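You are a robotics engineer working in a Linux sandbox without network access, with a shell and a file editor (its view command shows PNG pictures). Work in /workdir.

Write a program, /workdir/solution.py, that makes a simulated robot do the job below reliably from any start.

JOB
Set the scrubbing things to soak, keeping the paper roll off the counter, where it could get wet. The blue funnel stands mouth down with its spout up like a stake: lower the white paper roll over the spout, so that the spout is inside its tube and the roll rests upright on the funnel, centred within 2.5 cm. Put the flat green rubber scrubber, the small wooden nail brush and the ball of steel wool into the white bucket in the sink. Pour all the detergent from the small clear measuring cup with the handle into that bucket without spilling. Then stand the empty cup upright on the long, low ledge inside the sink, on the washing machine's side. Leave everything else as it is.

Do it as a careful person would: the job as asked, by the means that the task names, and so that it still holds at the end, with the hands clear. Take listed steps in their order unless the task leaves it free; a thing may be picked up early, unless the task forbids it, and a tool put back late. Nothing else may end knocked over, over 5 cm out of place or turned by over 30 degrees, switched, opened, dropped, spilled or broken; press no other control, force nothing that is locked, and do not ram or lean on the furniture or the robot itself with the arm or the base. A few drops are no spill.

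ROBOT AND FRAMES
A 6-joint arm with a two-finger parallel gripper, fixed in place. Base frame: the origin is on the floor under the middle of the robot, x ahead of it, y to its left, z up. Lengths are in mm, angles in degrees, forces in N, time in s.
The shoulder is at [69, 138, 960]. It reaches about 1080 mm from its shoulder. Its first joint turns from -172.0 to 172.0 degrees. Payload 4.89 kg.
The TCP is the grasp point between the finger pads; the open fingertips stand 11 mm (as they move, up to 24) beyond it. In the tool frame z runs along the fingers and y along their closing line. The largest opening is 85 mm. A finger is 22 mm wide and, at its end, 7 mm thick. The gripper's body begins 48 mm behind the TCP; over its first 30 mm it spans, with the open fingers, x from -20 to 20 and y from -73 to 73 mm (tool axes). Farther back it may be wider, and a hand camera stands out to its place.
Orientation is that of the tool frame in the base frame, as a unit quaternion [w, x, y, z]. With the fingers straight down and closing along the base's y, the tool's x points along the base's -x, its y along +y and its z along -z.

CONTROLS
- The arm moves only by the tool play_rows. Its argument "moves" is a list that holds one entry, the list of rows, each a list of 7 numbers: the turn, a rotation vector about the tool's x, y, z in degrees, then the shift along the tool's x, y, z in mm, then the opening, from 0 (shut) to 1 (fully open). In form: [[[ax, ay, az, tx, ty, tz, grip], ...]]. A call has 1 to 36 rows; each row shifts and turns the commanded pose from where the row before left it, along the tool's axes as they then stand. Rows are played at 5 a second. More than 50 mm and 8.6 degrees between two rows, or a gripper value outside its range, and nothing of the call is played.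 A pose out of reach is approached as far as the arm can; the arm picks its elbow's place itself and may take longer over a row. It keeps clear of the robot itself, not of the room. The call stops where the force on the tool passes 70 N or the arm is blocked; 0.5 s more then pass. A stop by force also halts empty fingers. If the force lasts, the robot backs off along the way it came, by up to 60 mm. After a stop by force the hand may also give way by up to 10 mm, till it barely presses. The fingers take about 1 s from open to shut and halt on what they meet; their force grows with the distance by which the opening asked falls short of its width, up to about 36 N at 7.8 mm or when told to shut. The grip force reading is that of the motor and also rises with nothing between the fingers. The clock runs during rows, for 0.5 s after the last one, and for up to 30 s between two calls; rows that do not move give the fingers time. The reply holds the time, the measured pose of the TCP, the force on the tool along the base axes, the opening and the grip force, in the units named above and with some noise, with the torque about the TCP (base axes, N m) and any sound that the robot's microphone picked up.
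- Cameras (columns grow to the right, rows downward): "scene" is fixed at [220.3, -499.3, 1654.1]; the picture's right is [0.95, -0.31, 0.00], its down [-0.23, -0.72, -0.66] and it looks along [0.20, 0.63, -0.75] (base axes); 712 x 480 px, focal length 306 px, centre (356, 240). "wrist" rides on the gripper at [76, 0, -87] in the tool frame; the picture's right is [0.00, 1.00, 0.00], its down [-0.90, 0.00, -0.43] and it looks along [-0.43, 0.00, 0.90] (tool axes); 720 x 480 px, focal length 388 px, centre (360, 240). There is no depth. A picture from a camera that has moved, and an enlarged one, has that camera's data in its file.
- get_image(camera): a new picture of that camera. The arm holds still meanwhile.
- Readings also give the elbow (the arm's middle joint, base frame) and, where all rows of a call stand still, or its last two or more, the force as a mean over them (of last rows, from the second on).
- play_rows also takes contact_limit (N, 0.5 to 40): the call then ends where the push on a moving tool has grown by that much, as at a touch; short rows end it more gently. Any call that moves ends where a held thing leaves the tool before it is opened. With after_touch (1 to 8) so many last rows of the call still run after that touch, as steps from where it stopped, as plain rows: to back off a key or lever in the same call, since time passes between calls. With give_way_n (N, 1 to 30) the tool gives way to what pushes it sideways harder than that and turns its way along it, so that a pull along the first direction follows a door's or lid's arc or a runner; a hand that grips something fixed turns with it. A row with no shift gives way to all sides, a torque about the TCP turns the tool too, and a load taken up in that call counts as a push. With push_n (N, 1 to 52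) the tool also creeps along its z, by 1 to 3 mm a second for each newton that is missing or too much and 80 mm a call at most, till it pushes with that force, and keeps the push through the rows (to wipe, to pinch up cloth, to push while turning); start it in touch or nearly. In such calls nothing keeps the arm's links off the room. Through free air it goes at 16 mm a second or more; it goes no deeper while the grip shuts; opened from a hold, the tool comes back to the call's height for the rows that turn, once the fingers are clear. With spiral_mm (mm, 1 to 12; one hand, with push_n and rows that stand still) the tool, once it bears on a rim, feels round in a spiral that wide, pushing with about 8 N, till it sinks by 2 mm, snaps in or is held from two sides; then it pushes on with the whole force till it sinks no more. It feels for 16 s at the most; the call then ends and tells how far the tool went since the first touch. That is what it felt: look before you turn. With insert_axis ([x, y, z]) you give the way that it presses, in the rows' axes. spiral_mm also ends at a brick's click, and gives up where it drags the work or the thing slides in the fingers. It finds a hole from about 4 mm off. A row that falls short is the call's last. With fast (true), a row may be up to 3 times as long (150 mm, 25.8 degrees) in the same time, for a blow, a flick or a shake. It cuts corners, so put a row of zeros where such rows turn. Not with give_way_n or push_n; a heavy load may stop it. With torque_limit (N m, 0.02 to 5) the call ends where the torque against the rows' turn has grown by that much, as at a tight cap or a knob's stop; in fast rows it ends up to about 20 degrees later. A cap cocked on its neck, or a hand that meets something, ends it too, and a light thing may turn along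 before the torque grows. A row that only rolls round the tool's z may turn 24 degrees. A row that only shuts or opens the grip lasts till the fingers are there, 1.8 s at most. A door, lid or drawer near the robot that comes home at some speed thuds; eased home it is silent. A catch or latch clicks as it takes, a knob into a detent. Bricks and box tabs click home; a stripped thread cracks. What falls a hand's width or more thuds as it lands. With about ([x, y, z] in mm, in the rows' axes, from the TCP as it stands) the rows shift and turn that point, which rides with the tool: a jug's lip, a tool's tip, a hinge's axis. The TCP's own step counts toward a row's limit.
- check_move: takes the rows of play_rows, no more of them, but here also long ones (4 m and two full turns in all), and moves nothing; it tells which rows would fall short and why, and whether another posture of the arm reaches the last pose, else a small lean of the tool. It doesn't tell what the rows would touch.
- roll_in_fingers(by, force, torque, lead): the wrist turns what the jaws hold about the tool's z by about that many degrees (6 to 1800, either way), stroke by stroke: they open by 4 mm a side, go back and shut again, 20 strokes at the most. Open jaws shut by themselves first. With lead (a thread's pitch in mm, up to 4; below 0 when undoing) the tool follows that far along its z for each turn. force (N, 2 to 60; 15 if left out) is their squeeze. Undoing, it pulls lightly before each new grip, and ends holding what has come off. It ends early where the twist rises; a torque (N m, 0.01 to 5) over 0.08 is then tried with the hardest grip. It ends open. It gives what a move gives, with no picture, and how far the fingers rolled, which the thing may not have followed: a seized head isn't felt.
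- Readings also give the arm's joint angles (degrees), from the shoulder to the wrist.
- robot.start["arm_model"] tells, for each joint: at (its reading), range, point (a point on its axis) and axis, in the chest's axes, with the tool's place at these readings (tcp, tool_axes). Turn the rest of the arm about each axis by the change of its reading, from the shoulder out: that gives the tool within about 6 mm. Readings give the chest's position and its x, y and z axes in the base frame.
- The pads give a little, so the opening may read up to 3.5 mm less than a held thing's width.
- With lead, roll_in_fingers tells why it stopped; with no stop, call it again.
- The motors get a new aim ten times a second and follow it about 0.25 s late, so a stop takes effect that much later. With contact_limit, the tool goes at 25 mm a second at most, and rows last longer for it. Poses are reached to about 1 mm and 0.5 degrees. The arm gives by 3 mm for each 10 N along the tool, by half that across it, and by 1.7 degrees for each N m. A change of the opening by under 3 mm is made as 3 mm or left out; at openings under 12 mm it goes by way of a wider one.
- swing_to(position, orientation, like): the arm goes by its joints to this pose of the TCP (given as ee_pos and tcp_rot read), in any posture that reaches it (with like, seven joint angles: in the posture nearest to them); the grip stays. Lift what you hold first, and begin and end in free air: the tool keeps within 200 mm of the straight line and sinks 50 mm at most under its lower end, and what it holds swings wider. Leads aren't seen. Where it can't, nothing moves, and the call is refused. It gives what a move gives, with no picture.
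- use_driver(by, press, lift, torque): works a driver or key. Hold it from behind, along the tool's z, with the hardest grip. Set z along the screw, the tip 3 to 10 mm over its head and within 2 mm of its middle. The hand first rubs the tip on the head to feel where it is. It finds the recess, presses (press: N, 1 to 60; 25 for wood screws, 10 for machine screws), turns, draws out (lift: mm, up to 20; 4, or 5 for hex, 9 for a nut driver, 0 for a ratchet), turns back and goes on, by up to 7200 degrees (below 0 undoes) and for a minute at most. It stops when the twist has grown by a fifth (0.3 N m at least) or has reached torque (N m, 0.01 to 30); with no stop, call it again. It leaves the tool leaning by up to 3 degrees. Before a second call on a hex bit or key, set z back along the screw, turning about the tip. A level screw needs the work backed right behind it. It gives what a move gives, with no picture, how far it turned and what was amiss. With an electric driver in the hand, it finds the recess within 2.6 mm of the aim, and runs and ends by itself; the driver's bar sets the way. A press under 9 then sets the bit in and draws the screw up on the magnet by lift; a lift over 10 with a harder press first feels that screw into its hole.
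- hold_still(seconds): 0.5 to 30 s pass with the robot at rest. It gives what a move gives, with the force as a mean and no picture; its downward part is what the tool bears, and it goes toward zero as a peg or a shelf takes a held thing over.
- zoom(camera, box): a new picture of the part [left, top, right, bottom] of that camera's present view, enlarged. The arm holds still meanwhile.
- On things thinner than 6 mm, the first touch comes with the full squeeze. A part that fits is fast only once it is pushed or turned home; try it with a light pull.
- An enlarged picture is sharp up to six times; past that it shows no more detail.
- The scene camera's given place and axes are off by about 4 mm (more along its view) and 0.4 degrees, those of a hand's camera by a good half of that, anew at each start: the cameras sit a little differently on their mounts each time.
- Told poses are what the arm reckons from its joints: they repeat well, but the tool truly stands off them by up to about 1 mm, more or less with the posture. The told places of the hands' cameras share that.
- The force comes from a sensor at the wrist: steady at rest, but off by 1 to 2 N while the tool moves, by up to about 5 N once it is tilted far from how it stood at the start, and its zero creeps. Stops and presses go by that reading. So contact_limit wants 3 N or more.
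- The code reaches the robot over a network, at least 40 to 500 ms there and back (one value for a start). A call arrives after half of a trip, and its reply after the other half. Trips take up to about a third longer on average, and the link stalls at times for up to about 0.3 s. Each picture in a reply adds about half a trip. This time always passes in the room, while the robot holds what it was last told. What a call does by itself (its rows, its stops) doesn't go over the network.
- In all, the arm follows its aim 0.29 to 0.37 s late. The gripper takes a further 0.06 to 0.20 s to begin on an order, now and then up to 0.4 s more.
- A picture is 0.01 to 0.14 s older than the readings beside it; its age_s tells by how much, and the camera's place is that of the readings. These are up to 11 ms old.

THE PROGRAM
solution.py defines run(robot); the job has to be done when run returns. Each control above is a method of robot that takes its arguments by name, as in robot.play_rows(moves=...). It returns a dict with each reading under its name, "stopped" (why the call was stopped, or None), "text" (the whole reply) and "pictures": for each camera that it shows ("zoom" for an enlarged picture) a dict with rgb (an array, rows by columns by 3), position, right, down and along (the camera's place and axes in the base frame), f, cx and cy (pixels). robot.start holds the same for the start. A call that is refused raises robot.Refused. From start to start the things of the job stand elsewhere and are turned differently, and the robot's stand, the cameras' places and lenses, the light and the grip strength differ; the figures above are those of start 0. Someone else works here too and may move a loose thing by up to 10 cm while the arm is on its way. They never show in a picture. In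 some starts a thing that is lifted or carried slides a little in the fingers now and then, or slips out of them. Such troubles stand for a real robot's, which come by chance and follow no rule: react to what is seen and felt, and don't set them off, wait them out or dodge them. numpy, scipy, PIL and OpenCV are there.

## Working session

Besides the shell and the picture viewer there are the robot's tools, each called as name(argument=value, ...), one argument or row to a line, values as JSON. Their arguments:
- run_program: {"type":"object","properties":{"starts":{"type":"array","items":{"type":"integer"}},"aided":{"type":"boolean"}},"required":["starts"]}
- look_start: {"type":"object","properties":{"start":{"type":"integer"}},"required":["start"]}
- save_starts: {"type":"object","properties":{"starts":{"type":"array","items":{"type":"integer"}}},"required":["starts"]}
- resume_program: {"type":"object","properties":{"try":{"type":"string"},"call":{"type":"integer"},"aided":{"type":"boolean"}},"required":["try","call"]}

Start 0 reads:
time_s: 0.0
ee_pos: [371.7, 113.7, 1310.9]
tcp_rot: [0.0, 0.001, 1.0, 0.002]
force: [0.0, 0.0, 0.0]
wrist_torque: [0.0, 0.0, 0.0]
gripper_width: 85.1
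grasp_force: 0.0
joint angles: [-3.9, -19.1, 0.0, 79.9, 60.8, 89.8, -3.8]
elbow: [-78.0, 15.9, 1361.9]
chest position: [-0.2, -0.1, 959.9]
chest axes: [[1.0, -0.0002, 0.0], [0.0002, 1.0, 0.0], [0.0, 0.0, 1.0]]
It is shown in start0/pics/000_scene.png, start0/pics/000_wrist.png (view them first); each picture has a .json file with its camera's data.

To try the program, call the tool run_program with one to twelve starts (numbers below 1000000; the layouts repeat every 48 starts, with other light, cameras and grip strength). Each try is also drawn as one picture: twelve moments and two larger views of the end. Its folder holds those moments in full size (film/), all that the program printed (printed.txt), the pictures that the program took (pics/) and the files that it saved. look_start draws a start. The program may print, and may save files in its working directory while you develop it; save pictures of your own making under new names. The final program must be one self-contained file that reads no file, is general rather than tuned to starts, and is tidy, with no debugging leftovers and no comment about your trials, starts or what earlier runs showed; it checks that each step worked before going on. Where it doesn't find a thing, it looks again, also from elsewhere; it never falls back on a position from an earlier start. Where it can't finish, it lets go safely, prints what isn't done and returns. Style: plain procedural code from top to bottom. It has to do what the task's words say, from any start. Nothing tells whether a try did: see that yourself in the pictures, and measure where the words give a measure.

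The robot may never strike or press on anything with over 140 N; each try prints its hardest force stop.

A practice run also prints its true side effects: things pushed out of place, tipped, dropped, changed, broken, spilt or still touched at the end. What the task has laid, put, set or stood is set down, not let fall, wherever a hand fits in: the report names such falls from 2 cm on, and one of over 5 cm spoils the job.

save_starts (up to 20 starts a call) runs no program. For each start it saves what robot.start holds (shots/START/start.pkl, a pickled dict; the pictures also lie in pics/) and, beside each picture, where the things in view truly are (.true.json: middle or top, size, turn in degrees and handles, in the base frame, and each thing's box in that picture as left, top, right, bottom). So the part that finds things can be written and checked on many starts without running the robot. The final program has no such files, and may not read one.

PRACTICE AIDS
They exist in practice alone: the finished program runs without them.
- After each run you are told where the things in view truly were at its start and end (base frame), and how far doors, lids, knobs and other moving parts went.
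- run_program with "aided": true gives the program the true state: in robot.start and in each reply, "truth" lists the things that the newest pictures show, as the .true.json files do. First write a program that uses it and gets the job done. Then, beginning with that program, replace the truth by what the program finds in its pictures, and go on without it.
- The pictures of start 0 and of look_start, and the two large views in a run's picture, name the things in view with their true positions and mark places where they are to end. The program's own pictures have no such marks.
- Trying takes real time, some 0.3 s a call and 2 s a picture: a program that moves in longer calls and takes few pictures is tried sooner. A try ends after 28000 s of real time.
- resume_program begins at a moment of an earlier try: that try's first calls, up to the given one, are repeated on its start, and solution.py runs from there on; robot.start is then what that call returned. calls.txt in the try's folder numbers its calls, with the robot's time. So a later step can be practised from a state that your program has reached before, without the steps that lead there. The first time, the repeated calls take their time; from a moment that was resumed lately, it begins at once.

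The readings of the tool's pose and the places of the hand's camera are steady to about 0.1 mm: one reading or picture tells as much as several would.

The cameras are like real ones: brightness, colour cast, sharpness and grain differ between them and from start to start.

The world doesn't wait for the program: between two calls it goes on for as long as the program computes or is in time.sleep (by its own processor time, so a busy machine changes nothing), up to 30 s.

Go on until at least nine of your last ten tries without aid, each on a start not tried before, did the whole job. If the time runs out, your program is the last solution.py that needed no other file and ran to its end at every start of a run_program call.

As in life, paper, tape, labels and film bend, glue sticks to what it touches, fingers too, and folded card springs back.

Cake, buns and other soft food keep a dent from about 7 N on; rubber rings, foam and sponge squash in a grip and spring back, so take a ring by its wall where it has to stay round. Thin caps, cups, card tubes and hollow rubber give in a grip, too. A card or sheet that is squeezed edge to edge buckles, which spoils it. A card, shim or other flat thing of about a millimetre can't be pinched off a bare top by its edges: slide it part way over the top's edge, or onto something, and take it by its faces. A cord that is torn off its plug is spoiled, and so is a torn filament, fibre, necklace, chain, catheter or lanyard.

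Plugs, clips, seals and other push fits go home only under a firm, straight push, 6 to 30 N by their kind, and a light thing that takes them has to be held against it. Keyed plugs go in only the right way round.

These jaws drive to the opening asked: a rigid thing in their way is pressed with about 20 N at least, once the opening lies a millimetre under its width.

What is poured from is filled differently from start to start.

```bash
cd /workdir; ls -laR . | head -50; cat start0/pics/*.json; nproc; free -g; python3 -c "import sys; print(sys.version)"; pip list 2>/dev/null
```

```text
.:
total 16
drwxr-xr-x  4 agent agent 4096 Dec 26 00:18 .
drwxr-xr-x 22 root  root  4096 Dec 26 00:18 ..
drwxr-xr-x  2 agent agent 4096 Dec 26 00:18 pics
drwxr-xr-x  3 agent agent 4096 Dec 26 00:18 start0

./pics:
total 8
drwxr-xr-x 2 agent agent 4096 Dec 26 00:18 .
drwxr-xr-x 4 agent agent 4096 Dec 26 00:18 ..

./start0:
total 12
drwxr-xr-x 3 agent agent 4096 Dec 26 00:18 .
drwxr-xr-x 4 agent agent 4096 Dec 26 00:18 ..
drwxr-xr-x 2 agent agent 4096 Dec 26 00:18 pics

./start0/pics:
total 964
drwxr-xr-x 2 agent agent   4096 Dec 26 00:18 .
drwxr-xr-x 3 agent agent   4096 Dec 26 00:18 ..
-rw-r--r-- 1 agent agent    196 Jan  1  1970 000_scene.json
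-rw-r--r-- 1 agent agent 491855 Jan  1  1970 000_scene.png
-rw-r--r-- 1 agent agent    192 Jan  1  1970 000_wrist.json
-rw-r--r-- 1 agent agent 474484 Jan  1  1970 000_wrist.png
{"position": [220.3, -499.3, 1654.1], "right": [0.9513, -0.3082, 0.0], "down": [-0.2323, -0.717, -0.6572], "along": [0.2026, 0.6252, -0.7537], "f": 306.4, "cx": 356.0, "cy": 240.0, "age_s": 0.054}{"position": [295.8, 114.6, 1398.0], "right": [0.0021, 1.0, 0.0029], "down": [0.9026, -0.0032, 0.4306], "along": [0.4306, 0.0017, -0.9026], "f": 387.5, "cx": 360.0, "cy": 240.0, "age_s": 0.03}2
               total        used        free      shared  buff/cache   available
Mem:               3           0           3           0           0           3
Swap:              0           0           0
3.13.15 (main, Aug  5 2026, 12:25:43) [GCC 15.3.0]
```

View /workdir/start0/pics/000_scene.png

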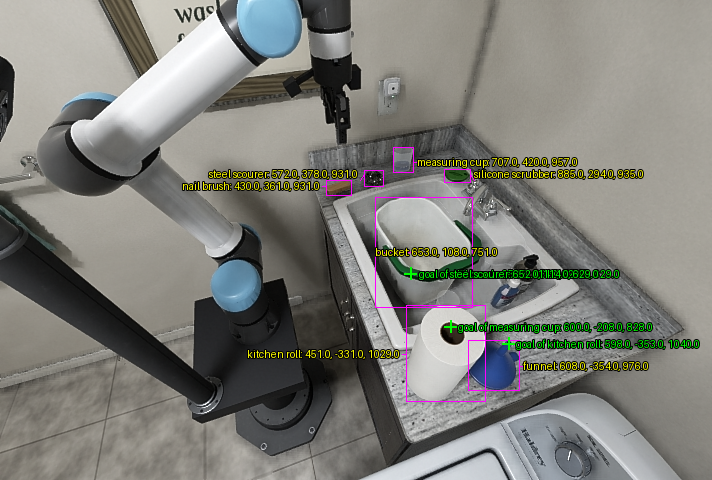

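View /workdir/start0/pics/000_wrist.png

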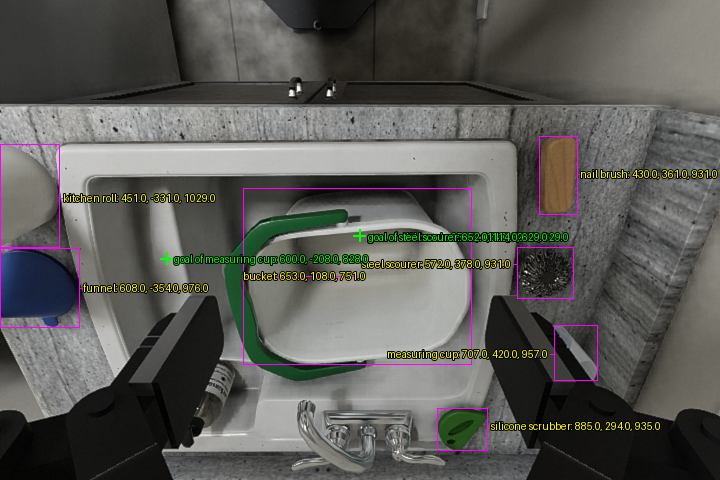

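save_starts(
  starts=[0,1,2,3,4,5,6,7,8,9,10,11,12,13,14,15,16,17,18,19],
)

```text
shots/0: start.pkl, pics/000_scene.true.json, pics/000_wrist.true.json
shots/1: start.pkl, pics/000_scene.true.json, pics/000_wrist.true.json
shots/2: start.pkl, pics/000_scene.true.json, pics/000_wrist.true.json
shots/3: start.pkl, pics/000_scene.true.json, pics/000_wrist.true.json
shots/4: start.pkl, pics/000_scene.true.json, pics/000_wrist.true.json
shots/5: start.pkl, pics/000_scene.true.json, pics/000_wrist.true.json
shots/6: start.pkl, pics/000_scene.true.json, pics/000_wrist.true.json
shots/7: start.pkl, pics/000_scene.true.json, pics/000_wrist.true.json
shots/8: start.pkl, pics/000_scene.true.json, pics/000_wrist.true.json
shots/9: start.pkl, pics/000_scene.true.json, pics/000_wrist.true.json
shots/10: start.pkl, pics/000_scene.true.json, pics/000_wrist.true.json
shots/11: start.pkl, pics/000_scene.true.json, pics/000_wrist.true.json
shots/12: start.pkl, pics/000_scene.true.json, pics/000_wrist.true.json
shots/13: start.pkl, pics/000_scene.true.json, pics/000_wrist.true.json
shots/14: start.pkl, pics/000_scene.true.json, pics/000_wrist.true.json
shots/15: start.pkl, pics/000_scene.true.json, pics/000_wrist.true.json
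shots/16: start.pkl, pics/000_scene.true.json, pics/000_wrist.true.json
shots/17: start.pkl, pics/000_scene.true.json, pics/000_wrist.true.json
shots/18: start.pkl, pics/000_scene.true.json, pics/000_wrist.true.json
shots/19: start.pkl, pics/000_scene.true.json, pics/000_wrist.true.json
```

look_start(
  start=1,
)

```text
time_s: 0.0
ee_pos: [368.8, 119.0, 1334.1]
tcp_rot: [-0.001, 0.002, 1.0, 0.002]
force: [0.0, 0.0, 0.0]
wrist_torque: [0.0, 0.0, 0.0]
gripper_width: 85.1
grasp_force: 0.0
joint angles: [-3.0, -17.5, 0.0, 75.0, 57.4, 89.8, -2.8]
elbow: [-67.1, 13.8, 1364.8]
chest position: [-0.1, -0.1, 960.0]
chest axes: [[1.0, -0.0002, 0.0], [0.0002, 1.0, 0.0], [0.0, 0.0, 1.0]]
pictures: runs/002_start1/pics/000_scene.png, runs/002_start1/pics/000_wrist.png
```

```bash
cd /workdir; cat shots/0/pics/000_scene.true.json; echo; cat shots/0/pics/000_wrist.true.json; echo; python3 -c "
import pickle
d=pickle.load(open('shots/0/start.pkl','rb'))
for k,v in d.items():
    if k!='pictures': print(k,':',v)
print(d['pictures'].keys())
import cv2,scipy,numpy,PIL
print(cv2.__version__,scipy.__version__,numpy.__version__,PIL.__version__)
"; python3 -c "import matplotlib" ; python3 -c "import sklearn"; python3 -c "import torch"; which gcc g++
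```

```text
{"time_s": 0.0, "things": [{"name": "kitchen roll", "centre": [451.0, -331.0, 1029.0], "size": [112.0, 112.0, 230.0], "yaw": 13.0, "tilt": 0, "foot_top_z": [914.0, 1144.0], "box": [406, 305, 485, 401]}, {"name": "funnel", "centre": [608.0, -354.0, 976.0], "size": [135.0, 115.0, 125.0], "yaw": -3.0, "tilt": 0, "foot_top_z": [914.0, 1039.0], "box": [468, 340, 519, 390]}, {"name": "silicone scrubber", "centre": [885.0, 294.0, 935.0], "size": [79.0, 95.0, 14.0], "yaw": -90.0, "tilt": 0, "foot_top_z": [928.0, 942.0], "box": [444, 169, 470, 182]}, {"name": "bucket", "centre": [653.0, 108.0, 751.0], "size": [379.0, 256.0, 258.0], "yaw": -84.0, "tilt": 0, "foot_top_z": [622.0, 880.0], "box": [375, 197, 472, 307]}, {"name": "nail brush", "centre": [430.0, 361.0, 931.0], "size": [95.0, 36.0, 34.0], "yaw": -171.0, "tilt": 0, "foot_top_z": [914.0, 948.0], "box": [326, 180, 351, 195]}, {"name": "steel scourer", "centre": [572.0, 378.0, 931.0], "size": [74.0, 74.0, 35.0], "yaw": 60.0, "tilt": 0, "foot_top_z": [914.0, 949.0], "box": [364, 170, 383, 186]}, {"name": "measuring cup", "centre": [707.0, 420.0, 957.0], "size": [73.0, 45.0, 86.0], "yaw": -13.0, "tilt": 0, "foot_top_z": [914.0, 1000.0], "box": [393, 147, 413, 172]}, {"name": "sink ledge", "top": [600.0, -208.0, 828.0], "size": [54.0, 220.0], "yaw": -90.0}]}
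{"time_s": 0.0, "things": [{"name": "kitchen roll", "centre": [451.0, -331.0, 1029.0], "size": [112.0, 112.0, 230.0], "yaw": 13.0, "tilt": 0, "foot_top_z": [914.0, 1144.0], "box": [0, 144, 59, 247]}, {"name": "funnel", "centre": [608.0, -354.0, 976.0], "size": [135.0, 115.0, 125.0], "yaw": -3.0, "tilt": 0, "foot_top_z": [914.0, 1039.0], "box": [0, 248, 79, 327]}, {"name": "silicone scrubber", "centre": [885.0, 294.0, 935.0], "size": [79.0, 95.0, 14.0], "yaw": -90.0, "tilt": 0, "foot_top_z": [928.0, 942.0], "box": [437, 408, 487, 450]}, {"name": "bucket", "centre": [653.0, 108.0, 751.0], "size": [379.0, 256.0, 258.0], "yaw": -84.0, "tilt": 0, "foot_top_z": [622.0, 880.0], "box": [243, 188, 471, 364]}, {"name": "nail brush", "centre": [430.0, 361.0, 931.0], "size": [95.0, 36.0, 34.0], "yaw": -171.0, "tilt": 0, "foot_top_z": [914.0, 948.0], "box": [539, 136, 577, 214]}, {"name": "steel scourer", "centre": [572.0, 378.0, 931.0], "size": [74.0, 74.0, 35.0], "yaw": 60.0, "tilt": 0, "foot_top_z": [914.0, 949.0], "box": [517, 247, 573, 298]}, {"name": "measuring cup", "centre": [707.0, 420.0, 957.0], "size": [73.0, 45.0, 86.0], "yaw": -13.0, "tilt": 0, "foot_top_z": [914.0, 1000.0], "box": [554, 325, 597, 380]}, {"name": "sink ledge", "top": [600.0, -208.0, 828.0], "size": [54.0, 220.0], "yaw": -90.0}]}
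stopped : None
text : time_s: 0.0
ee_pos: [371.7, 113.7, 1310.9]
tcp_rot: [0.0, 0.001, 1.0, 0.002]
force: [0.0, 0.0, 0.0]
wrist_torque: [0.0, 0.0, 0.0]
gripper_width: 85.1
grasp_force: 0.0
joint angles: [-3.9, -19.1, 0.0, 79.9, 60.8, 89.8, -3.8]
elbow: [-78.0, 15.9, 1361.9]
chest position: [-0.2, -0.1, 959.9]
chest axes: [[1.0, -0.0002, 0.0], [0.0002, 1.0, 0.0], [0.0, 0.0, 1.0]]
time_s : 0.0
ee_pos : [371.7, 113.7, 1310.9]
tcp_rot : [0.0, 0.001, 1.0, 0.002]
force : [0.0, 0.0, 0.0]
wrist_torque : [0.0, 0.0, 0.0]
gripper_width : 85.1
grasp_force : 0.0
joint angles : [-3.9, -19.1, 0.0, 79.9, 60.8, 89.8, -3.8]
elbow : [-78.0, 15.9, 1361.9]
chest position : [-0.2, -0.1, 959.9]
chest axes : [[1.0, -0.0002, 0.0], [0.0002, 1.0, 0.0], [0.0, 0.0, 1.0]]
arm_model : {'at': [-3.89, -19.1, 0.0, 79.89, 60.78, 89.85, -3.79], 'range': [[-170.0, 170.0], [-95.0, 112.0], [0.0, 0.0], [2.0, 164.0], [-66.0, 273.0], [-170.0, 170.0], [-175.0, 175.0]], 'point': [[60.0, 0.0, 0.0], [69.4, 137.7, 0.0], [69.4, 137.7, 0.0], [-78.3, 16.4, 401.6], [263.1, -6.8, 592.9], [271.7, 119.9, 592.9], [371.5, 113.4, 492.9]], 'axis': [[0.0, 0.0, 1.0], [0.0678, 0.9977, 0.0], [0.0, 0.0, 0.0], [0.0678, 0.9977, 0.0], [-0.0678, -0.9977, 0.0], [-0.9977, 0.0678, 0.0001], [0.0, 0.0026, -1.0]], 'slides': [False, False, False, False, False, False, False], 'tcp': [371.5, 113.8, 350.9], 'tool_axes': [[-1.0, 0.0017, 0.0], [0.0017, 1.0, 0.0026], [0.0, 0.0026, -1.0]]}
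dict_keys(['scene', 'wrist'])
4.12.0 1.16.1 2.3.5 12.3.0Traceback (most recent call last):
  File "<string>", line 1, in <module>
    import matplotlib
ModuleNotFoundError: No module named 'matplotlib'
Traceback (most recent call last):
  File "<string>", line 1, in <module>
    import sklearn
ModuleNotFoundError: No module named 'sklearn'
Traceback (most recent call last):
  File "<string>", line 1, in <module>
    import torch
ModuleNotFoundError: No module named 'torch'
which: no gcc in (/usr/local/sbin:/usr/local/bin:/usr/sbin:/usr/bin:/sbin:/bin)
which: no g++ in (/usr/local/sbin:/usr/local/bin:/usr/sbin:/usr/bin:/sbin:/bin)
```

save_starts(
  starts=[20,21,22,23,24,25,26,27,28,29,30,31,32,33,34,35],
)

```text
shots/20: start.pkl, pics/000_scene.true.json, pics/000_wrist.true.json
shots/21: start.pkl, pics/000_scene.true.json, pics/000_wrist.true.json
shots/22: start.pkl, pics/000_scene.true.json, pics/000_wrist.true.json
shots/23: start.pkl, pics/000_scene.true.json, pics/000_wrist.true.json
shots/24: start.pkl, pics/000_scene.true.json, pics/000_wrist.true.json
shots/25: start.pkl, pics/000_scene.true.json, pics/000_wrist.true.json
shots/26: start.pkl, pics/000_scene.true.json, pics/000_wrist.true.json
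shots/27: start.pkl, pics/000_scene.true.json, pics/000_wrist.true.json
shots/28: start.pkl, pics/000_scene.true.json, pics/000_wrist.true.json
shots/29: start.pkl, pics/000_scene.true.json, pics/000_wrist.true.json
shots/30: start.pkl, pics/000_scene.true.json, pics/000_wrist.true.json
shots/31: start.pkl, pics/000_scene.true.json, pics/000_wrist.true.json
shots/32: start.pkl, pics/000_scene.true.json, pics/000_wrist.true.json
shots/33: start.pkl, pics/000_scene.true.json, pics/000_wrist.true.json
shots/34: start.pkl, pics/000_scene.true.json, pics/000_wrist.true.json
shots/35: start.pkl, pics/000_scene.true.json, pics/000_wrist.true.json
```

```bash
cd /workdir; mkdir -p dev tmp; cat > dev/tab.py <<'E'
import json,pickle,glob,os
import numpy as np
S=sorted(int(s) for s in os.listdir('shots'))
T={}
for s in S:
    d={}
    for c in ('scene','wrist'):
        for t in json.load(open(f'shots/{s}/pics/000_{c}.true.json'))['things']:
            d[t['name']]=t
    T[s]=d
names=sorted({n for s in T for n in T[s]})
for n in names:
    print(n)
    for s in S:
        t=T[s].get(n)
        if t: print(' ',s,t.get('centre',t.get('top')),t['size'],t['yaw'],t.get('tilt'),t.get('foot_top_z'),{k:v for k,v in t.items() if k not in('name','centre','top','size','yaw','tilt','foot_top_z','box')} or '')
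        else: print(' ',s,None)
for s in S:
    d=pickle.load(open(f'shots/{s}/start.pkl','rb'))
    p=d['pictures']
    print(s,d['ee_pos'],d['chest position'],p['scene']['position'],p['scene']['f'],p['wrist']['f'],p['wrist']['rgb'].shape,p['scene']['rgb'].shape)
E
python3 dev/tab.py
```

```text
bucket
  0 [653.0, 108.0, 751.0] [379.0, 256.0, 258.0] -84.0 0 [622.0, 880.0] 
  1 [653.0, 79.0, 751.0] [379.0, 256.0, 258.0] -84.0 0 [622.0, 880.0] 
  2 [653.0, -21.0, 751.0] [379.0, 256.0, 258.0] -84.0 0 [622.0, 880.0] 
  3 [653.0, 129.0, 751.0] [379.0, 256.0, 258.0] -84.0 0 [622.0, 880.0] 
  4 [457.0, 466.0, 751.0] [379.0, 256.0, 258.0] -39.0 0 [622.0, 880.0] 
  5 [422.0, 501.0, 751.0] [379.0, 256.0, 258.0] -39.0 0 [622.0, 880.0] 
  6 [635.0, 79.0, 751.0] [379.0, 256.0, 258.0] -84.0 0 [622.0, 880.0] 
  7 [703.0, 79.0, 751.0] [379.0, 256.0, 258.0] -84.0 0 [622.0, 880.0] 
  8 [653.0, 98.0, 751.0] [379.0, 256.0, 258.0] -84.0 0 [622.0, 880.0] 
  9 [504.0, -532.0, 751.0] [379.0, 256.0, 258.0] -129.0 0 [622.0, 880.0] 
  10 [428.0, 470.0, 751.0] [379.0, 256.0, 258.0] -39.0 0 [622.0, 880.0] 
  11 [559.0, -329.0, 751.0] [379.0, 256.0, 258.0] -46.0 0 [622.0, 880.0] 
  12 [605.0, -389.0, 751.0] [379.0, 256.0, 258.0] -129.0 0 [622.0, 880.0] 
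  13 [653.0, 106.0, 751.0] [379.0, 256.0, 258.0] -84.0 0 [622.0, 880.0] 
  14 [703.0, 93.0, 751.0] [379.0, 256.0, 258.0] -84.0 0 [622.0, 880.0] 
  15 [469.0, 454.0, 751.0] [379.0, 256.0, 258.0] -39.0 0 [622.0, 880.0] 
  16 [653.0, 79.0, 751.0] [379.0, 256.0, 258.0] -84.0 0 [622.0, 880.0] 
  17 [500.0, -352.0, 751.0] [379.0, 256.0, 258.0] -129.0 0 [622.0, 880.0] 
  18 [534.0, -318.0, 751.0] [379.0, 256.0, 258.0] -129.0 0 [622.0, 880.0] 
  19 [603.0, 153.0, 751.0] [379.0, 256.0, 258.0] -84.0 0 [622.0, 880.0] 
  20 [603.0, -54.0, 751.0] [379.0, 256.0, 258.0] -84.0 0 [622.0, 880.0] 
  21 [405.0, 518.0, 751.0] [379.0, 256.0, 258.0] -39.0 0 [622.0, 880.0] 
  22 [426.0, 539.0, 751.0] [379.0, 256.0, 258.0] -39.0 0 [622.0, 880.0] 
  23 [653.0, 0.0, 751.0] [379.0, 256.0, 258.0] -84.0 0 [622.0, 880.0] 
  24 [535.0, -388.0, 751.0] [379.0, 256.0, 258.0] -129.0 0 [622.0, 880.0] 
  25 [579.0, -325.0, 751.0] [379.0, 256.0, 258.0] -129.0 0 [622.0, 880.0] 
  26 [441.0, 553.0, 751.0] [379.0, 256.0, 258.0] -39.0 0 [622.0, 880.0] 
  27 [536.0, -528.0, 751.0] [379.0, 256.0, 258.0] -129.0 0 [622.0, 880.0] 
  28 [653.0, 55.0, 751.0] [379.0, 256.0, 258.0] -84.0 0 [622.0, 880.0] 
  29 [391.0, 504.0, 751.0] [379.0, 256.0, 258.0] -39.0 0 [622.0, 880.0] 
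  30 [499.0, -424.0, 751.0] [379.0, 256.0, 258.0] -129.0 0 [622.0, 880.0] 
  31 [653.0, 129.0, 751.0] [379.0, 256.0, 258.0] -84.0 0 [622.0, 880.0] 
  32 [653.0, 108.0, 751.0] [379.0, 256.0, 258.0] -84.0 0 [622.0, 880.0] 
  33 [422.0, 501.0, 751.0] [379.0, 256.0, 258.0] -39.0 0 [622.0, 880.0] 
  34 [603.0, 91.0, 751.0] [379.0, 256.0, 258.0] -84.0 0 [622.0, 880.0] 
  35 [653.0, 29.0, 751.0] [379.0, 256.0, 258.0] -84.0 0 [622.0, 880.0] 
bucket handle
  0 None
  1 None
  2 NoneTraceback (most recent call last):
  File "/workdir/dev/tab.py", line 16, in <module>
    if t: print(' ',s,t.get('centre',t.get('top')),t['size'],t['yaw'],t.get('tilt'),t.get('foot_top_z'),{k:v for k,v in t.items() if k not in('name','centre','top','size','yaw','tilt','foot_top_z','box')} or '')
                                                   ~^^^^^^^^
KeyError: 'size'
```

```bash
cd /workdir; cat > dev/tab.py <<'E'
import json,pickle,glob,os
import numpy as np
S=sorted(int(s) for s in os.listdir('shots'))
T={}
for s in S:
    d={}
    for c in ('scene','wrist'):
        for t in json.load(open(f'shots/{s}/pics/000_{c}.true.json'))['things']:
            d[t['name']]=t
    T[s]=d
names=sorted({n for s in T for n in T[s]})
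print(names)
for s in S:
    for n in T[s]:
        if n not in ('bucket','funnel','kitchen roll','measuring cup','nail brush','silicone scrubber','steel scourer','sink ledge'): print(s,T[s][n])
def room(s,p):
    l=T[s]['sink ledge']; a=np.radians(l['yaw']+90); c,sn=np.cos(a),np.sin(a)
    d=np.array(p[:2])-l['top'][:2]
    return np.round([c*d[0]+sn*d[1],-sn*d[0]+c*d[1]]).astype(int).tolist()
for s in S:
    l=T[s].get('sink ledge')
    d=pickle.load(open(f'shots/{s}/start.pkl','rb'));p=d['pictures']
    if not l: print(s,'no ledge'); continue
    print(s,l['top'],l['yaw'],'base',room(s,[0,0]),'tcp',room(s,d['ee_pos']),d['ee_pos'][2],d['chest position'][2],'cam',room(s,p['scene']['position']),p['scene']['position'][2],p['scene']['f'],p['wrist']['f'])
for s in S:
    if 'sink ledge' not in T[s]: continue
    o=''
    for n in ('bucket','funnel','kitchen roll','measuring cup','nail brush','silicone scrubber','steel scourer'):
        t=T[s].get(n)
        if t: o+=f"{n[:3]} {room(s,t['centre'])} {int((t['yaw']-T[s]['sink ledge']['yaw']-90+180)%360-180)} z{int(t['foot_top_z'][0])}|".replace(', ',',')
        else: o+=n[:3]+' none|'
    print(s,o)
for n in ('bucket','funnel','kitchen roll','measuring cup','nail brush','silicone scrubber','steel scourer'):
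    print(n,{tuple(T[s][n]['size']) for s in S if n in T[s]})
E
python3 dev/tab.py
```

```text
['bucket', 'bucket handle', 'funnel', 'hand soap pump', 'kitchen roll', 'measuring cup', 'nail brush', 'night light', 'outlet test button', 'silicone scrubber', 'sink ledge', 'steel scourer', 'swivel spout']
3 {'name': 'bucket handle', 'centre': [667.0, -6.0, 886.0], 'handles': [[671.0, -45.0, 891.0]], 'moves': 'turns', 'axis': [-0.99, -0.1, 0.0], 'pivot': [653.0, 127.0, 867.0], 'now': -0.0, 'shut_open': [0.0, 164.0], 'box': [347, 149, 497, 357]}
3 {'name': 'hand soap pump', 'centre': [774.0, -165.0, 976.0], 'handles': [[776.0, -168.0, 985.0]], 'moves': 'slides', 'axis': [0.0, 0.0, -1.0], 'now': -0.0, 'shut_open': [0.0, 9.0], 'box': [258, 366, 286, 388]}
5 {'name': 'night light', 'centre': [165.0, 774.0, 1216.0], 'size': [53.0, 52.0, 24.0], 'yaw': 45.0, 'tilt': 90, 'foot_top_z': [1190.0, 1242.0]}
15 {'name': 'night light', 'centre': [200.0, 738.0, 1216.0], 'size': [53.0, 52.0, 24.0], 'yaw': 45.0, 'tilt': 90, 'foot_top_z': [1190.0, 1242.0]}
17 {'name': 'night light', 'centre': [774.0, -94.0, 1216.0], 'size': [53.0, 52.0, 24.0], 'yaw': -45.0, 'tilt': 90, 'foot_top_z': [1190.0, 1242.0]}
18 {'name': 'hand soap pump', 'centre': [412.0, -613.0, 976.0], 'handles': [[411.0, -616.0, 985.0]], 'moves': 'slides', 'axis': [0.0, 0.0, -1.0], 'now': -0.0, 'shut_open': [0.0, 9.0], 'box': [148, 210, 181, 230]}
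20 {'name': 'night light', 'centre': [614.0, 330.0, 1216.0], 'size': [53.0, 52.0, 24.0], 'yaw': 0.0, 'tilt': 90, 'foot_top_z': [1190.0, 1242.0], 'box': [651, 412, 709, 448]}
20 {'name': 'outlet test button', 'centre': [613.0, 343.0, 1168.0], 'handles': [[613.0, 341.0, 1168.0]], 'moves': 'slides', 'axis': [0.0, 1.0, 0.0], 'now': -0.0, 'shut_open': [0.0, 2.0], 'box': [651, 400, 663, 417]}
23 {'name': 'night light', 'centre': [664.0, 380.0, 1216.0], 'size': [53.0, 52.0, 24.0], 'yaw': 0.0, 'tilt': 90, 'foot_top_z': [1190.0, 1242.0]}
30 {'name': 'swivel spout', 'centre': [603.0, -549.0, 1019.0], 'handles': [[574.0, -544.0, 1039.0]], 'moves': 'turns', 'axis': [0.0, 0.0, 1.0], 'pivot': [677.0, -562.0, 960.0], 'now': 35.5, 'shut_open': [-35.0, 60.0], 'box': [150, 306, 187, 346]}
30 {'name': 'bucket handle', 'centre': [413.0, -530.0, 886.0], 'handles': [[389.0, -560.0, 891.0]], 'moves': 'turns', 'axis': [-0.78, 0.63, 0.0], 'pivot': [498.0, -425.0, 867.0], 'now': -0.0, 'shut_open': [0.0, 164.0], 'box': [131, 92, 366, 315]}
32 {'name': 'hand soap pump', 'centre': [775.0, -186.0, 976.0], 'handles': [[776.0, -189.0, 985.0]], 'moves': 'slides', 'axis': [0.0, 0.0, -1.0], 'now': -0.0, 'shut_open': [0.0, 9.0], 'box': [330, 379, 358, 401]}
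33 {'name': 'night light', 'centre': [165.0, 774.0, 1216.0], 'size': [53.0, 52.0, 24.0], 'yaw': 45.0, 'tilt': 90, 'foot_top_z': [1190.0, 1242.0]}
0 [600.0, -208.0, 828.0] -90.0 base [-600, 208] tcp [-228, 322] 1310.9 959.9 cam [-380, -291] 1654.1 306.4 387.5
1 [600.0, -208.0, 828.0] -90.0 base [-600, 208] tcp [-231, 327] 1334.1 960.0 cam [-200, -291] 1654.1 306.1 387.5
2 [600.0, -308.0, 828.0] -90.0 base [-600, 308] tcp [-309, 52] 1324.3 959.7 cam [-200, -192] 1653.9 267.1 387.5
3 [600.0, -158.0, 828.0] -90.0 base [-600, 158] tcp [-128, 113] 1264.8 960.0 cam [-200, -491] 1654.0 286.7 387.5
4 [642.0, 207.0, 828.0] -45.0 base [-600, 308] tcp [-199, 79] 1292.6 960.0 cam [-89, 504] 1651.4 238.6 387.5
5 [607.0, 242.0, 828.0] -45.0 base [-600, 258] tcp [-240, 401] 1321.2 960.0 cam [142, 435] 1653.8 238.6 387.5
6 [600.0, -208.0, 828.0] -90.0 base [-600, 208] tcp [-275, 420] 1351.8 960.0 cam [-380, -291] 1654.1 328.9 387.5
7 [650.0, -208.0, 828.0] -90.0 base [-650, 208] tcp [-184, 117] 1265.2 959.9 cam [-249, -442] 1654.0 319.0 387.5
8 [600.0, -208.0, 828.0] -90.0 base [-600, 208] tcp [-249, 42] 1315.4 960.1 cam [-200, -291] 1653.9 266.9 387.5
9 [277.0, -713.0, 828.0] -135.0 base [-700, 308] tcp [-312, 323] 1380.0 960.1 cam [-85, 5] 1653.9 238.6 387.5
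10 [607.0, 242.0, 828.0] -45.0 base [-600, 258] tcp [-229, 372] 1355.1 960.0 cam [14, 562] 1653.9 239.2 387.5
11 [348.0, -501.0, 828.0] -135.0 base [-600, 108] tcp [-319, 375] 1293.2 960.2 cam [-91, -89] 1653.9 238.6 387.5
12 [348.0, -571.0, 828.0] -135.0 base [-650, 158] tcp [-262, 174] 1365.9 960.0 cam [-13, 87] 1653.7 238.6 387.5
13 [600.0, -208.0, 828.0] -90.0 base [-600, 208] tcp [-230, 90] 1310.4 959.9 cam [-200, -441] 1654.1 291.7 387.5
14 [650.0, -208.0, 828.0] -90.0 base [-650, 208] tcp [-400, 504] 1343.6 960.1 cam [-250, -441] 1654.2 297.8 387.5
15 [642.0, 207.0, 828.0] -45.0 base [-600, 308] tcp [-305, 560] 1341.3 960.0 cam [-670, -328] 1494.5 359.2 387.5
16 [600.0, -208.0, 828.0] -90.0 base [-600, 208] tcp [-236, 72] 1307.9 959.9 cam [-200, -291] 1654.0 268.8 387.5
17 [242.0, -536.0, 828.0] -135.0 base [-550, 208] tcp [-282, 489] 1349.2 959.8 cam [192, 32] 1654.0 238.6 387.5
18 [277.0, -501.0, 828.0] -135.0 base [-550, 158] tcp [-78, 114] 1331.3 960.2 cam [86, 88] 1653.7 290.6 387.5
19 [550.0, -158.0, 828.0] -90.0 base [-550, 158] tcp [-180, 274] 1326.7 960.0 cam [-150, -491] 1654.1 323.7 387.5
20 [550.0, -358.0, 828.0] -90.0 base [-550, 358] tcp [-166, 417] 1348.9 960.1 cam [-150, -141] 1654.0 238.6 387.5
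21 [571.0, 277.0, 828.0] -45.0 base [-600, 208] tcp [-213, 171] 1351.2 959.9 cam [15, 511] 1653.9 238.6 387.5
22 [607.0, 313.0, 828.0] -45.0 base [-651, 208] tcp [-373, 479] 1326.2 959.9 cam [-262, 526] 1653.8 244.0 387.5
23 [600.0, -308.0, 828.0] -90.0 base [-600, 308] tcp [-171, 510] 1265.1 960.1 cam [-379, -191] 1654.0 265.8 387.5
24 [277.0, -571.0, 828.0] -135.0 base [-600, 208] tcp [-152, 52] 1322.1 959.9 cam [37, 137] 1653.8 238.6 387.5
25 [348.0, -501.0, 828.0] -135.0 base [-600, 108] tcp [-153, 58] 1352.3 960.0 cam [36, 37] 1653.8 238.6 387.5
26 [607.0, 313.0, 828.0] -45.0 base [-651, 208] tcp [-299, 371] 1303.4 959.8 cam [-261, 525] 1493.9 238.6 387.5
27 [277.0, -713.0, 828.0] -135.0 base [-700, 308] tcp [-357, 491] 1296.3 960.1 cam [42, 132] 1654.0 242.7 387.5
28 [600.0, -258.0, 828.0] -90.0 base [-600, 258] tcp [-196, 10] 1264.6 960.0 cam [-549, -241] 1494.3 366.5 387.5
29 [571.0, 277.0, 828.0] -45.0 base [-600, 208] tcp [-266, 10] 1343.4 960.0 cam [-211, 526] 1653.9 238.6 387.5
30 [242.0, -607.0, 828.0] -135.0 base [-600, 258] tcp [-124, 266] 1265.2 960.2 cam [142, 81] 1653.8 285.5 387.5
31 [600.0, -158.0, 828.0] -90.0 base [-600, 158] tcp [-364, 467] 1337.8 960.1 cam [-200, -341] 1494.2 248.9 387.5
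32 [600.0, -208.0, 828.0] -90.0 base [-600, 208] tcp [-145, 40] 1264.8 960.1 cam [-549, -291] 1494.3 313.8 387.5
33 [607.0, 242.0, 828.0] -45.0 base [-600, 258] tcp [-311, 517] 1294.5 959.9 cam [142, 435] 1653.8 238.6 387.5
34 [550.0, -208.0, 828.0] -90.0 base [-550, 208] tcp [-162, 230] 1288.1 960.0 cam [-150, -439] 1652.5 286.3 387.5
35 [600.0, -258.0, 828.0] -90.0 base [-600, 258] tcp [-275, 46] 1337.2 959.8 cam [-200, -241] 1654.0 321.1 387.5
0 buc [53,316] -84 z622|fun [8,-146] -3 z914|kit [-149,-123] 13 z914|mea [107,628] -13 z914|nai [-170,569] -171 z914|sil [285,502] -90 z928|ste [-28,586] 60 z914|
1 buc [53,287] -84 z622|fun [88,-142] 161 z914|kit [-101,-165] 84 z914|mea [255,640] -71 z914|nai [-161,578] -10 z914|sil [285,502] -90 z928|ste [76,606] -146 z914|
2 buc [53,287] -84 z622|fun [61,-168] 66 z914|kit [-186,-173] 47 z914|mea [279,628] 163 z914|nai [-182,610] 120 z914|sil [285,502] -90 z928|ste [-65,651] -177 z914|
3 buc [53,287] -84 z622|fun [141,-135] -11 z914|kit [-108,-169] -126 z914|mea [245,630] 130 z914|nai [-194,629] -126 z914|sil [284,502] -90 z928|ste [-43,621] 6 z914|
4 buc [52,314] -84 z622|fun [53,-151] 95 z914|kit [-186,-169] 147 z914|mea [240,607] -33 z914|nai [-187,586] -97 z914|sil [284,502] -90 z928|ste [-54,593] -81 z914|
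5 buc [52,314] -84 z622|fun [1,-167] -86 z914|kit [-163,-168] -33 z914|mea [242,622] -60 z914|nai [-151,573] 138 z914|sil [284,502] -90 z928|ste [54,631] 172 z914|
6 buc [35,287] -84 z622|fun [178,-161] 2 z914|kit [9,-156] 47 z914|mea [130,591] 105 z914|nai [-187,635] 178 z914|sil [285,502] -90 z928|ste [-32,638] 108 z914|
7 buc [53,287] -84 z622|fun [82,-145] -87 z914|kit [-104,-144] 35 z914|mea [226,627] -139 z914|nai [-147,561] 19 z914|sil [284,502] -90 z928|ste [-8,634] -130 z914|
8 buc [53,306] -84 z622|fun [251,-127] -159 z914|kit [-119,-144] 80 z914|mea [252,649] -94 z914|nai [-134,592] -169 z914|sil [285,502] -90 z928|ste [61,641] -70 z914|
9 buc [33,288] -84 z622|fun [45,-170] 1 z914|kit [-185,-141] -5 z914|mea [216,599] -43 z914|nai [-197,640] 91 z914|sil [285,503] -90 z928|ste [-111,627] -13 z914|
10 buc [35,288] -84 z622|fun [68,-187] 176 z914|kit [-173,-142] -83 z914|mea [80,653] 54 z914|nai [-112,598] -75 z914|sil [284,503] -90 z928|ste [-13,598] -1 z914|
11 buc [28,271] -1 z622|fun [270,-136] -58 z914|kit [-81,-170] 174 z914|mea [98,634] -133 z914|nai [-203,634] 102 z914|sil [284,502] -90 z928|ste [-98,595] -138 z914|
12 buc [53,310] -84 z622|fun [235,-139] 105 z914|kit [39,-180] 67 z914|mea [154,602] 91 z914|nai [-185,659] 162 z914|sil [284,502] -90 z928|ste [-2,643] -108 z914|
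13 buc [53,314] -84 z622|fun [138,-150] -62 z914|kit [-152,-184] 89 z914|mea [86,654] -56 z914|nai [-135,650] 21 z914|sil [284,502] -90 z928|ste [-14,624] -163 z914|
14 buc [53,301] -84 z622|fun [19,-154] 91 z914|kit [-156,-134] 109 z914|mea [162,617] -1 z914|nai [-205,603] 132 z914|sil [285,502] -90 z928|ste [13,648] 161 z914|
15 buc [52,297] -84 z622|fun [283,-168] 146 z914|kit [-117,-181] 174 z914|mea [194,619] -85 z914|nai [-204,592] -32 z914|sil [284,502] -90 z928|ste [59,636] -146 z914|
16 buc [53,287] -84 z622|fun [13,-154] -124 z914|kit [-175,-153] 67 z914|mea [169,619] 12 z914|nai [-175,578] 129 z914|sil [285,502] -90 z928|ste [-8,625] 22 z914|
17 buc [52,313] -84 z622|fun [35,-158] 162 z914|kit [-163,-164] -88 z914|mea [235,618] -146 z914|nai [-183,620] 56 z914|sil [284,502] -90 z928|ste [21,647] 152 z914|
18 buc [52,311] -84 z622|fun [302,-145] -128 z914|kit [-153,-122] 81 z914|mea [186,640] -53 z914|nai [-141,580] 31 z914|sil [284,503] -90 z928|ste [26,619] 118 z914|
19 buc [53,311] -84 z622|fun [43,-130] 165 z914|kit [-185,-128] -122 z914|mea [284,603] -37 z914|nai [-166,654] -163 z914|sil [285,502] -90 z928|ste [-9,641] -96 z914|
20 buc [53,304] -84 z622|fun [162,-151] 40 z914|kit [-86,-174] 96 z914|mea [205,655] 156 z914|nai [-136,665] -8 z914|sil [285,502] -90 z928|ste [72,637] -12 z914|
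21 buc [53,288] -84 z622|fun [300,-156] 59 z914|kit [-103,-163] 83 z914|mea [274,634] -32 z914|nai [-128,583] 53 z914|sil [285,503] -90 z928|ste [75,610] -79 z914|
22 buc [32,288] -84 z622|fun [199,-161] -103 z914|kit [-124,-171] 102 z914|mea [78,653] -171 z914|nai [-172,647] -8 z914|sil [284,503] -90 z928|ste [-38,601] -72 z914|
23 buc [53,308] -84 z622|fun [88,-175] 71 z914|kit [-165,-144] 93 z914|mea [179,632] -103 z914|nai [-136,640] 10 z914|sil [284,502] -90 z928|ste [13,594] 179 z914|
24 buc [53,312] -84 z622|fun [110,-169] 10 z914|kit [-76,-156] -11 z914|mea [245,621] 12 z914|nai [-206,571] -86 z914|sil [285,503] -90 z928|ste [20,645] -66 z914|
25 buc [39,288] -84 z622|fun [98,-162] -38 z914|kit [-132,-129] 118 z914|mea [223,607] 24 z914|nai [-209,619] 78 z914|sil [284,503] -90 z928|ste [-57,629] -15 z914|
26 buc [52,287] -84 z622|fun [191,-148] 56 z914|kit [-71,-177] 44 z914|mea [207,610] -7 z914|nai [-122,612] -111 z914|sil [284,502] -90 z928|ste [4,610] -74 z914|
27 buc [52,314] -84 z622|fun [60,-169] 175 z914|kit [-137,-173] -45 z914|mea [168,607] 88 z914|nai [-202,658] 6 z914|sil [285,503] -90 z928|ste [-58,594] -16 z914|
28 buc [53,313] -84 z622|fun [105,-144] -24 z914|kit [-111,-157] -96 z914|mea [196,610] -67 z914|nai [-135,648] -19 z914|sil [285,502] -90 z928|ste [3,624] 152 z914|
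29 buc [33,288] -84 z622|fun [79,-165] 50 z914|kit [-115,-135] 75 z914|mea [271,624] 104 z914|nai [-202,580] 120 z914|sil [285,503] -90 z928|ste [19,647] -38 z914|
30 buc [52,311] -84 z622|fun [216,-158] -81 z914|kit [-192,-152] -166 z914|mea [265,641] 54 z914|nai [-175,656] 9 z914|sil [284,502] -90 z928|ste [30,643] -165 z914|
31 buc [53,287] -84 z622|fun [225,-161] 99 z914|kit [-162,-159] 170 z914|mea [265,656] 155 z914|nai [-206,613] -36 z914|sil [285,502] -90 z928|ste [-93,620] 75 z914|
32 buc [53,316] -84 z622|fun [297,-164] -107 z914|kit [-165,-181] -160 z914|mea [290,600] 134 z914|nai [-115,617] 25 z914|sil [285,502] -90 z928|ste [66,598] 12 z914|
33 buc [52,314] -84 z622|fun [143,-156] -129 z914|kit [-191,-136] 28 z914|mea [284,606] 170 z914|nai [-187,610] 71 z914|sil [284,503] -90 z928|ste [-73,650] 105 z914|
34 buc [53,299] -84 z622|fun [126,-181] -89 z914|kit [-120,-124] -157 z914|mea [218,651] -87 z914|nai [-186,634] 85 z914|sil [284,502] -90 z928|ste [-109,613] -98 z914|
35 buc [53,287] -84 z622|fun [250,-140] -165 z914|kit [-64,-141] -82 z914|mea [236,637] 18 z914|nai [-188,570] 94 z914|sil [285,502] -90 z928|ste [-29,633] 9 z914|
bucket {(379.0, 256.0, 258.0)}
funnel {(135.0, 115.0, 125.0)}
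kitchen roll {(112.0, 112.0, 230.0)}
measuring cup {(73.0, 45.0, 86.0)}
nail brush {(95.0, 36.0, 34.0)}
silicone scrubber {(79.0, 95.0, 14.0)}
steel scourer {(74.0, 74.0, 35.0)}
```

```bash
cd /workdir; cat > dev/mont.py <<'E'
import sys,cv2,numpy as np
def mont(files,out,cols=2,scale=1.0,labels=None):
    ims=[cv2.imread(f) if isinstance(f,str) else f for f in files]
    h=max(i.shape[0] for i in ims);w=max(i.shape[1] for i in ims)
    rows=(len(ims)+cols-1)//cols
    M=np.zeros((rows*h,cols*w,3),np.uint8)
    for k,i in enumerate(ims):
        r,c=divmod(k,cols);M[r*h:r*h+i.shape[0],c*w:c*w+i.shape[1]]=i
        l=labels[k] if labels else (files[k][-34:] if isinstance(files[k],str) else str(k))
        cv2.putText(M,str(l),(c*w+4,r*h+14),0,0.45,(0,255,255),1)
    if scale!=1: M=cv2.resize(M,None,fx=scale,fy=scale,interpolation=cv2.INTER_AREA if scale<1 else cv2.INTER_CUBIC)
    cv2.imwrite(out,M)
if __name__=='__main__':
    mont(sys.argv[4:],sys.argv[1],int(sys.argv[2]),float(sys.argv[3]))
E
python3 dev/mont.py tmp/m.png 2 1 shots/{4,9,11}/pics/000_{scene,wrist}.png
```

```text
(no output)
```

View /workdir/tmp/m.png

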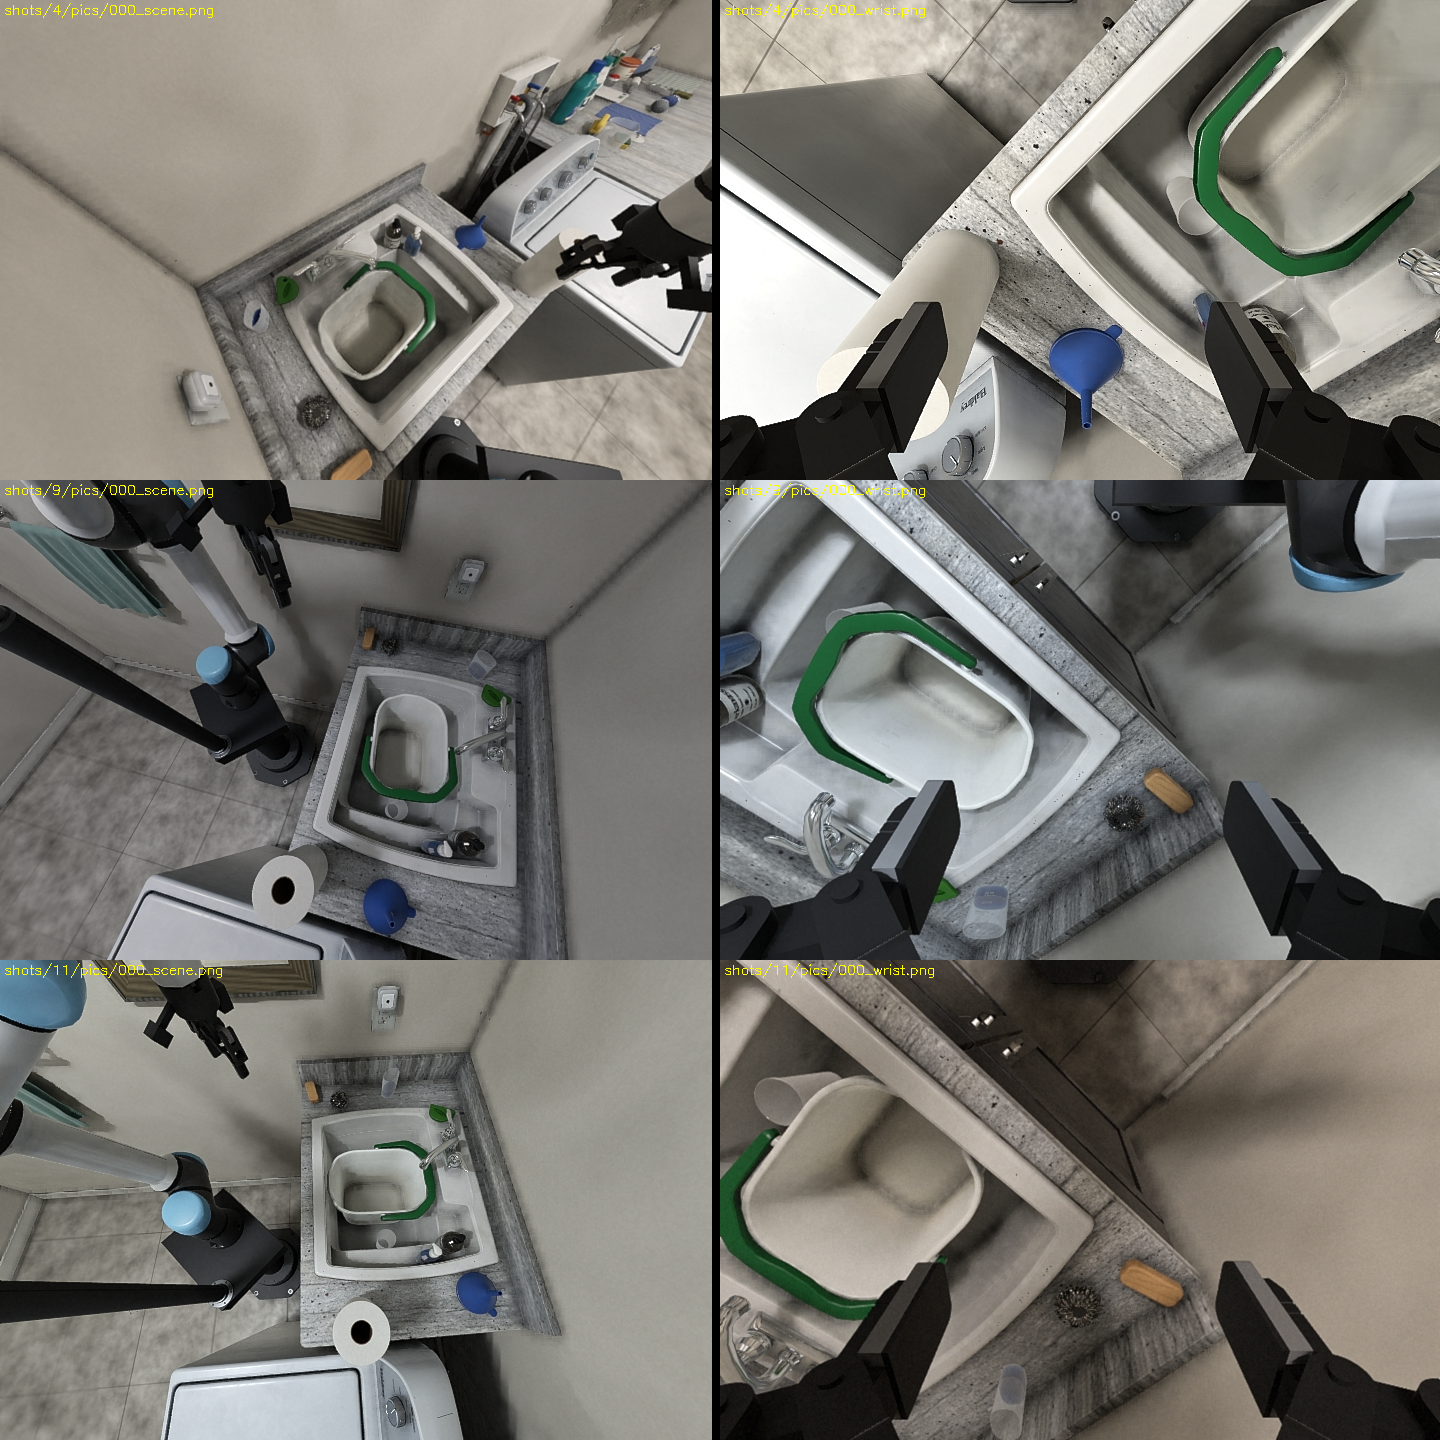

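```bash
cd /workdir; cat > dev/base.py <<'E'
import numpy as np, cv2, pickle
from scipy.spatial.transform import Rotation as Rot

def rot(axis, deg):
    a=np.asarray(axis,float); return Rot.from_rotvec(a/np.linalg.norm(a)*np.radians(deg)).as_matrix()
X,Y,Z=np.eye(3)
DOWN=np.diag([-1.,1,-1])
def quatR(q): return Rot.from_quat([q[1],q[2],q[3],q[0]]).as_matrix()
def pose(r): return np.array(r['ee_pos'],float), quatR(r['tcp_rot'])
def tool(az, tilt=0, roll=0):
    """fingers lean by tilt toward azimuth az"""
    return rot(Z,az)@rot(Y,-tilt)@DOWN@rot(Z,roll)
class S: pass
def init(robot):
    S.robot=robot; S.r=robot.start; S.p,S.R=pose(S.r); S.g=1.0
def rows_to(p0,R0,p1,R1,g,mm=45,deg=8):
    rv=Rot.from_matrix(R0.T@R1).as_rotvec()
    n=int(max(1,np.ceil(np.linalg.norm(p1-p0)/mm),np.ceil(np.degrees(np.linalg.norm(rv))/deg)))
    rows=[];R=R0
    for i in range(n):
        rows.append([*np.degrees(rv/n),*(R.T@(p1-p0)/n),g]); R=R@Rot.from_rotvec(rv/n).as_matrix()
    return [[float(v) for v in r] for r in rows]
def go(p,R=None,g=None,mm=45,deg=8,**kw):
    p=np.array(p,float); R=S.R if R is None else R
    if g is not None: S.g=g
    rows=rows_to(S.p,S.R,p,R,S.g,mm,deg)
    for i in range(0,len(rows),36):
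        S.r=S.robot.play_rows(moves=[rows[i:i+36]],**kw)
        if S.r['stopped']: break
    pm,Rm=pose(S.r)
    e=np.linalg.norm(pm-p); ea=np.degrees(Rot.from_matrix(Rm.T@R).magnitude())
    print('go',np.round(p),'err %.1f %.1f'%(e,ea),'t',S.r['time_s'],'stop',S.r['stopped'],'F',S.r['force'],'w',S.r['gripper_width'],S.r['joint angles'],list(S.r['pictures']))
    S.p,S.R=(pm,Rm) if (S.r['stopped'] or e>5) else (p,R)
    return S.r
def grip(g):
    S.g=g; S.r=S.robot.play_rows(moves=[[[0,0,0,0,0,0,g]]]); print('grip',S.r['gripper_width'],S.r['grasp_force'],S.r['force'],S.r['time_s']); return S.r
CAMP=np.array([76.,0,-87]); CAMA=np.array([-0.43,0,0.9026])
def view(target,az,pitch,dist,flip=False):
    """camera looks at target, its axis leaning by pitch from straight down toward az"""
    R=tool(az,pitch+25.5,180) if flip else tool(az,pitch-25.5)
    a=R@CAMA; a/=np.linalg.norm(a)
    return np.array(target)-a*dist-R@CAMP,R
E
cat > solution.py <<'E'
import sys; sys.path.insert(0,'/workdir/dev')
E
cat dev/base.py > solution.py; cat >> solution.py <<'E'
def run(robot):
    init(robot)
    def shot(t,az,pitch,dist,flip=False,zoom=None):
        go(*view(t,az,pitch,dist,flip))
        r=robot.get_image(camera='wrist')
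        if zoom:
            r=robot.zoom(camera='wrist',box=zoom); z=r['pictures']['zoom']; print({k:(v if k!='rgb' else v.shape) for k,v in z.items()})
    print(robot.start['text'])
    shot([640,80,920],0,10,600)
    print(S.r['text'])
    shot([640,80,920],0,0,520)
    shot([640,280,920],0,10,450)
    shot([707,420,960],20,35,300,zoom=[270,180,450,300])
    shot([885,294,935],10,30,300,zoom=[270,180,450,300])
    shot([500,370,930],10,10,300,zoom=[180,120,540,360])
    shot([850,80,960],0,35,450)
    shot([640,-150,900],0,10,520)
    shot([608,-354,976],-20,20,480,zoom=[270,180,450,300])
    shot([451,-331,1144],-30,15,300,zoom=[270,180,450,300])
    r=robot.zoom(camera='scene',box=[300,110,540,280])
E

```

```text
(no output)
```

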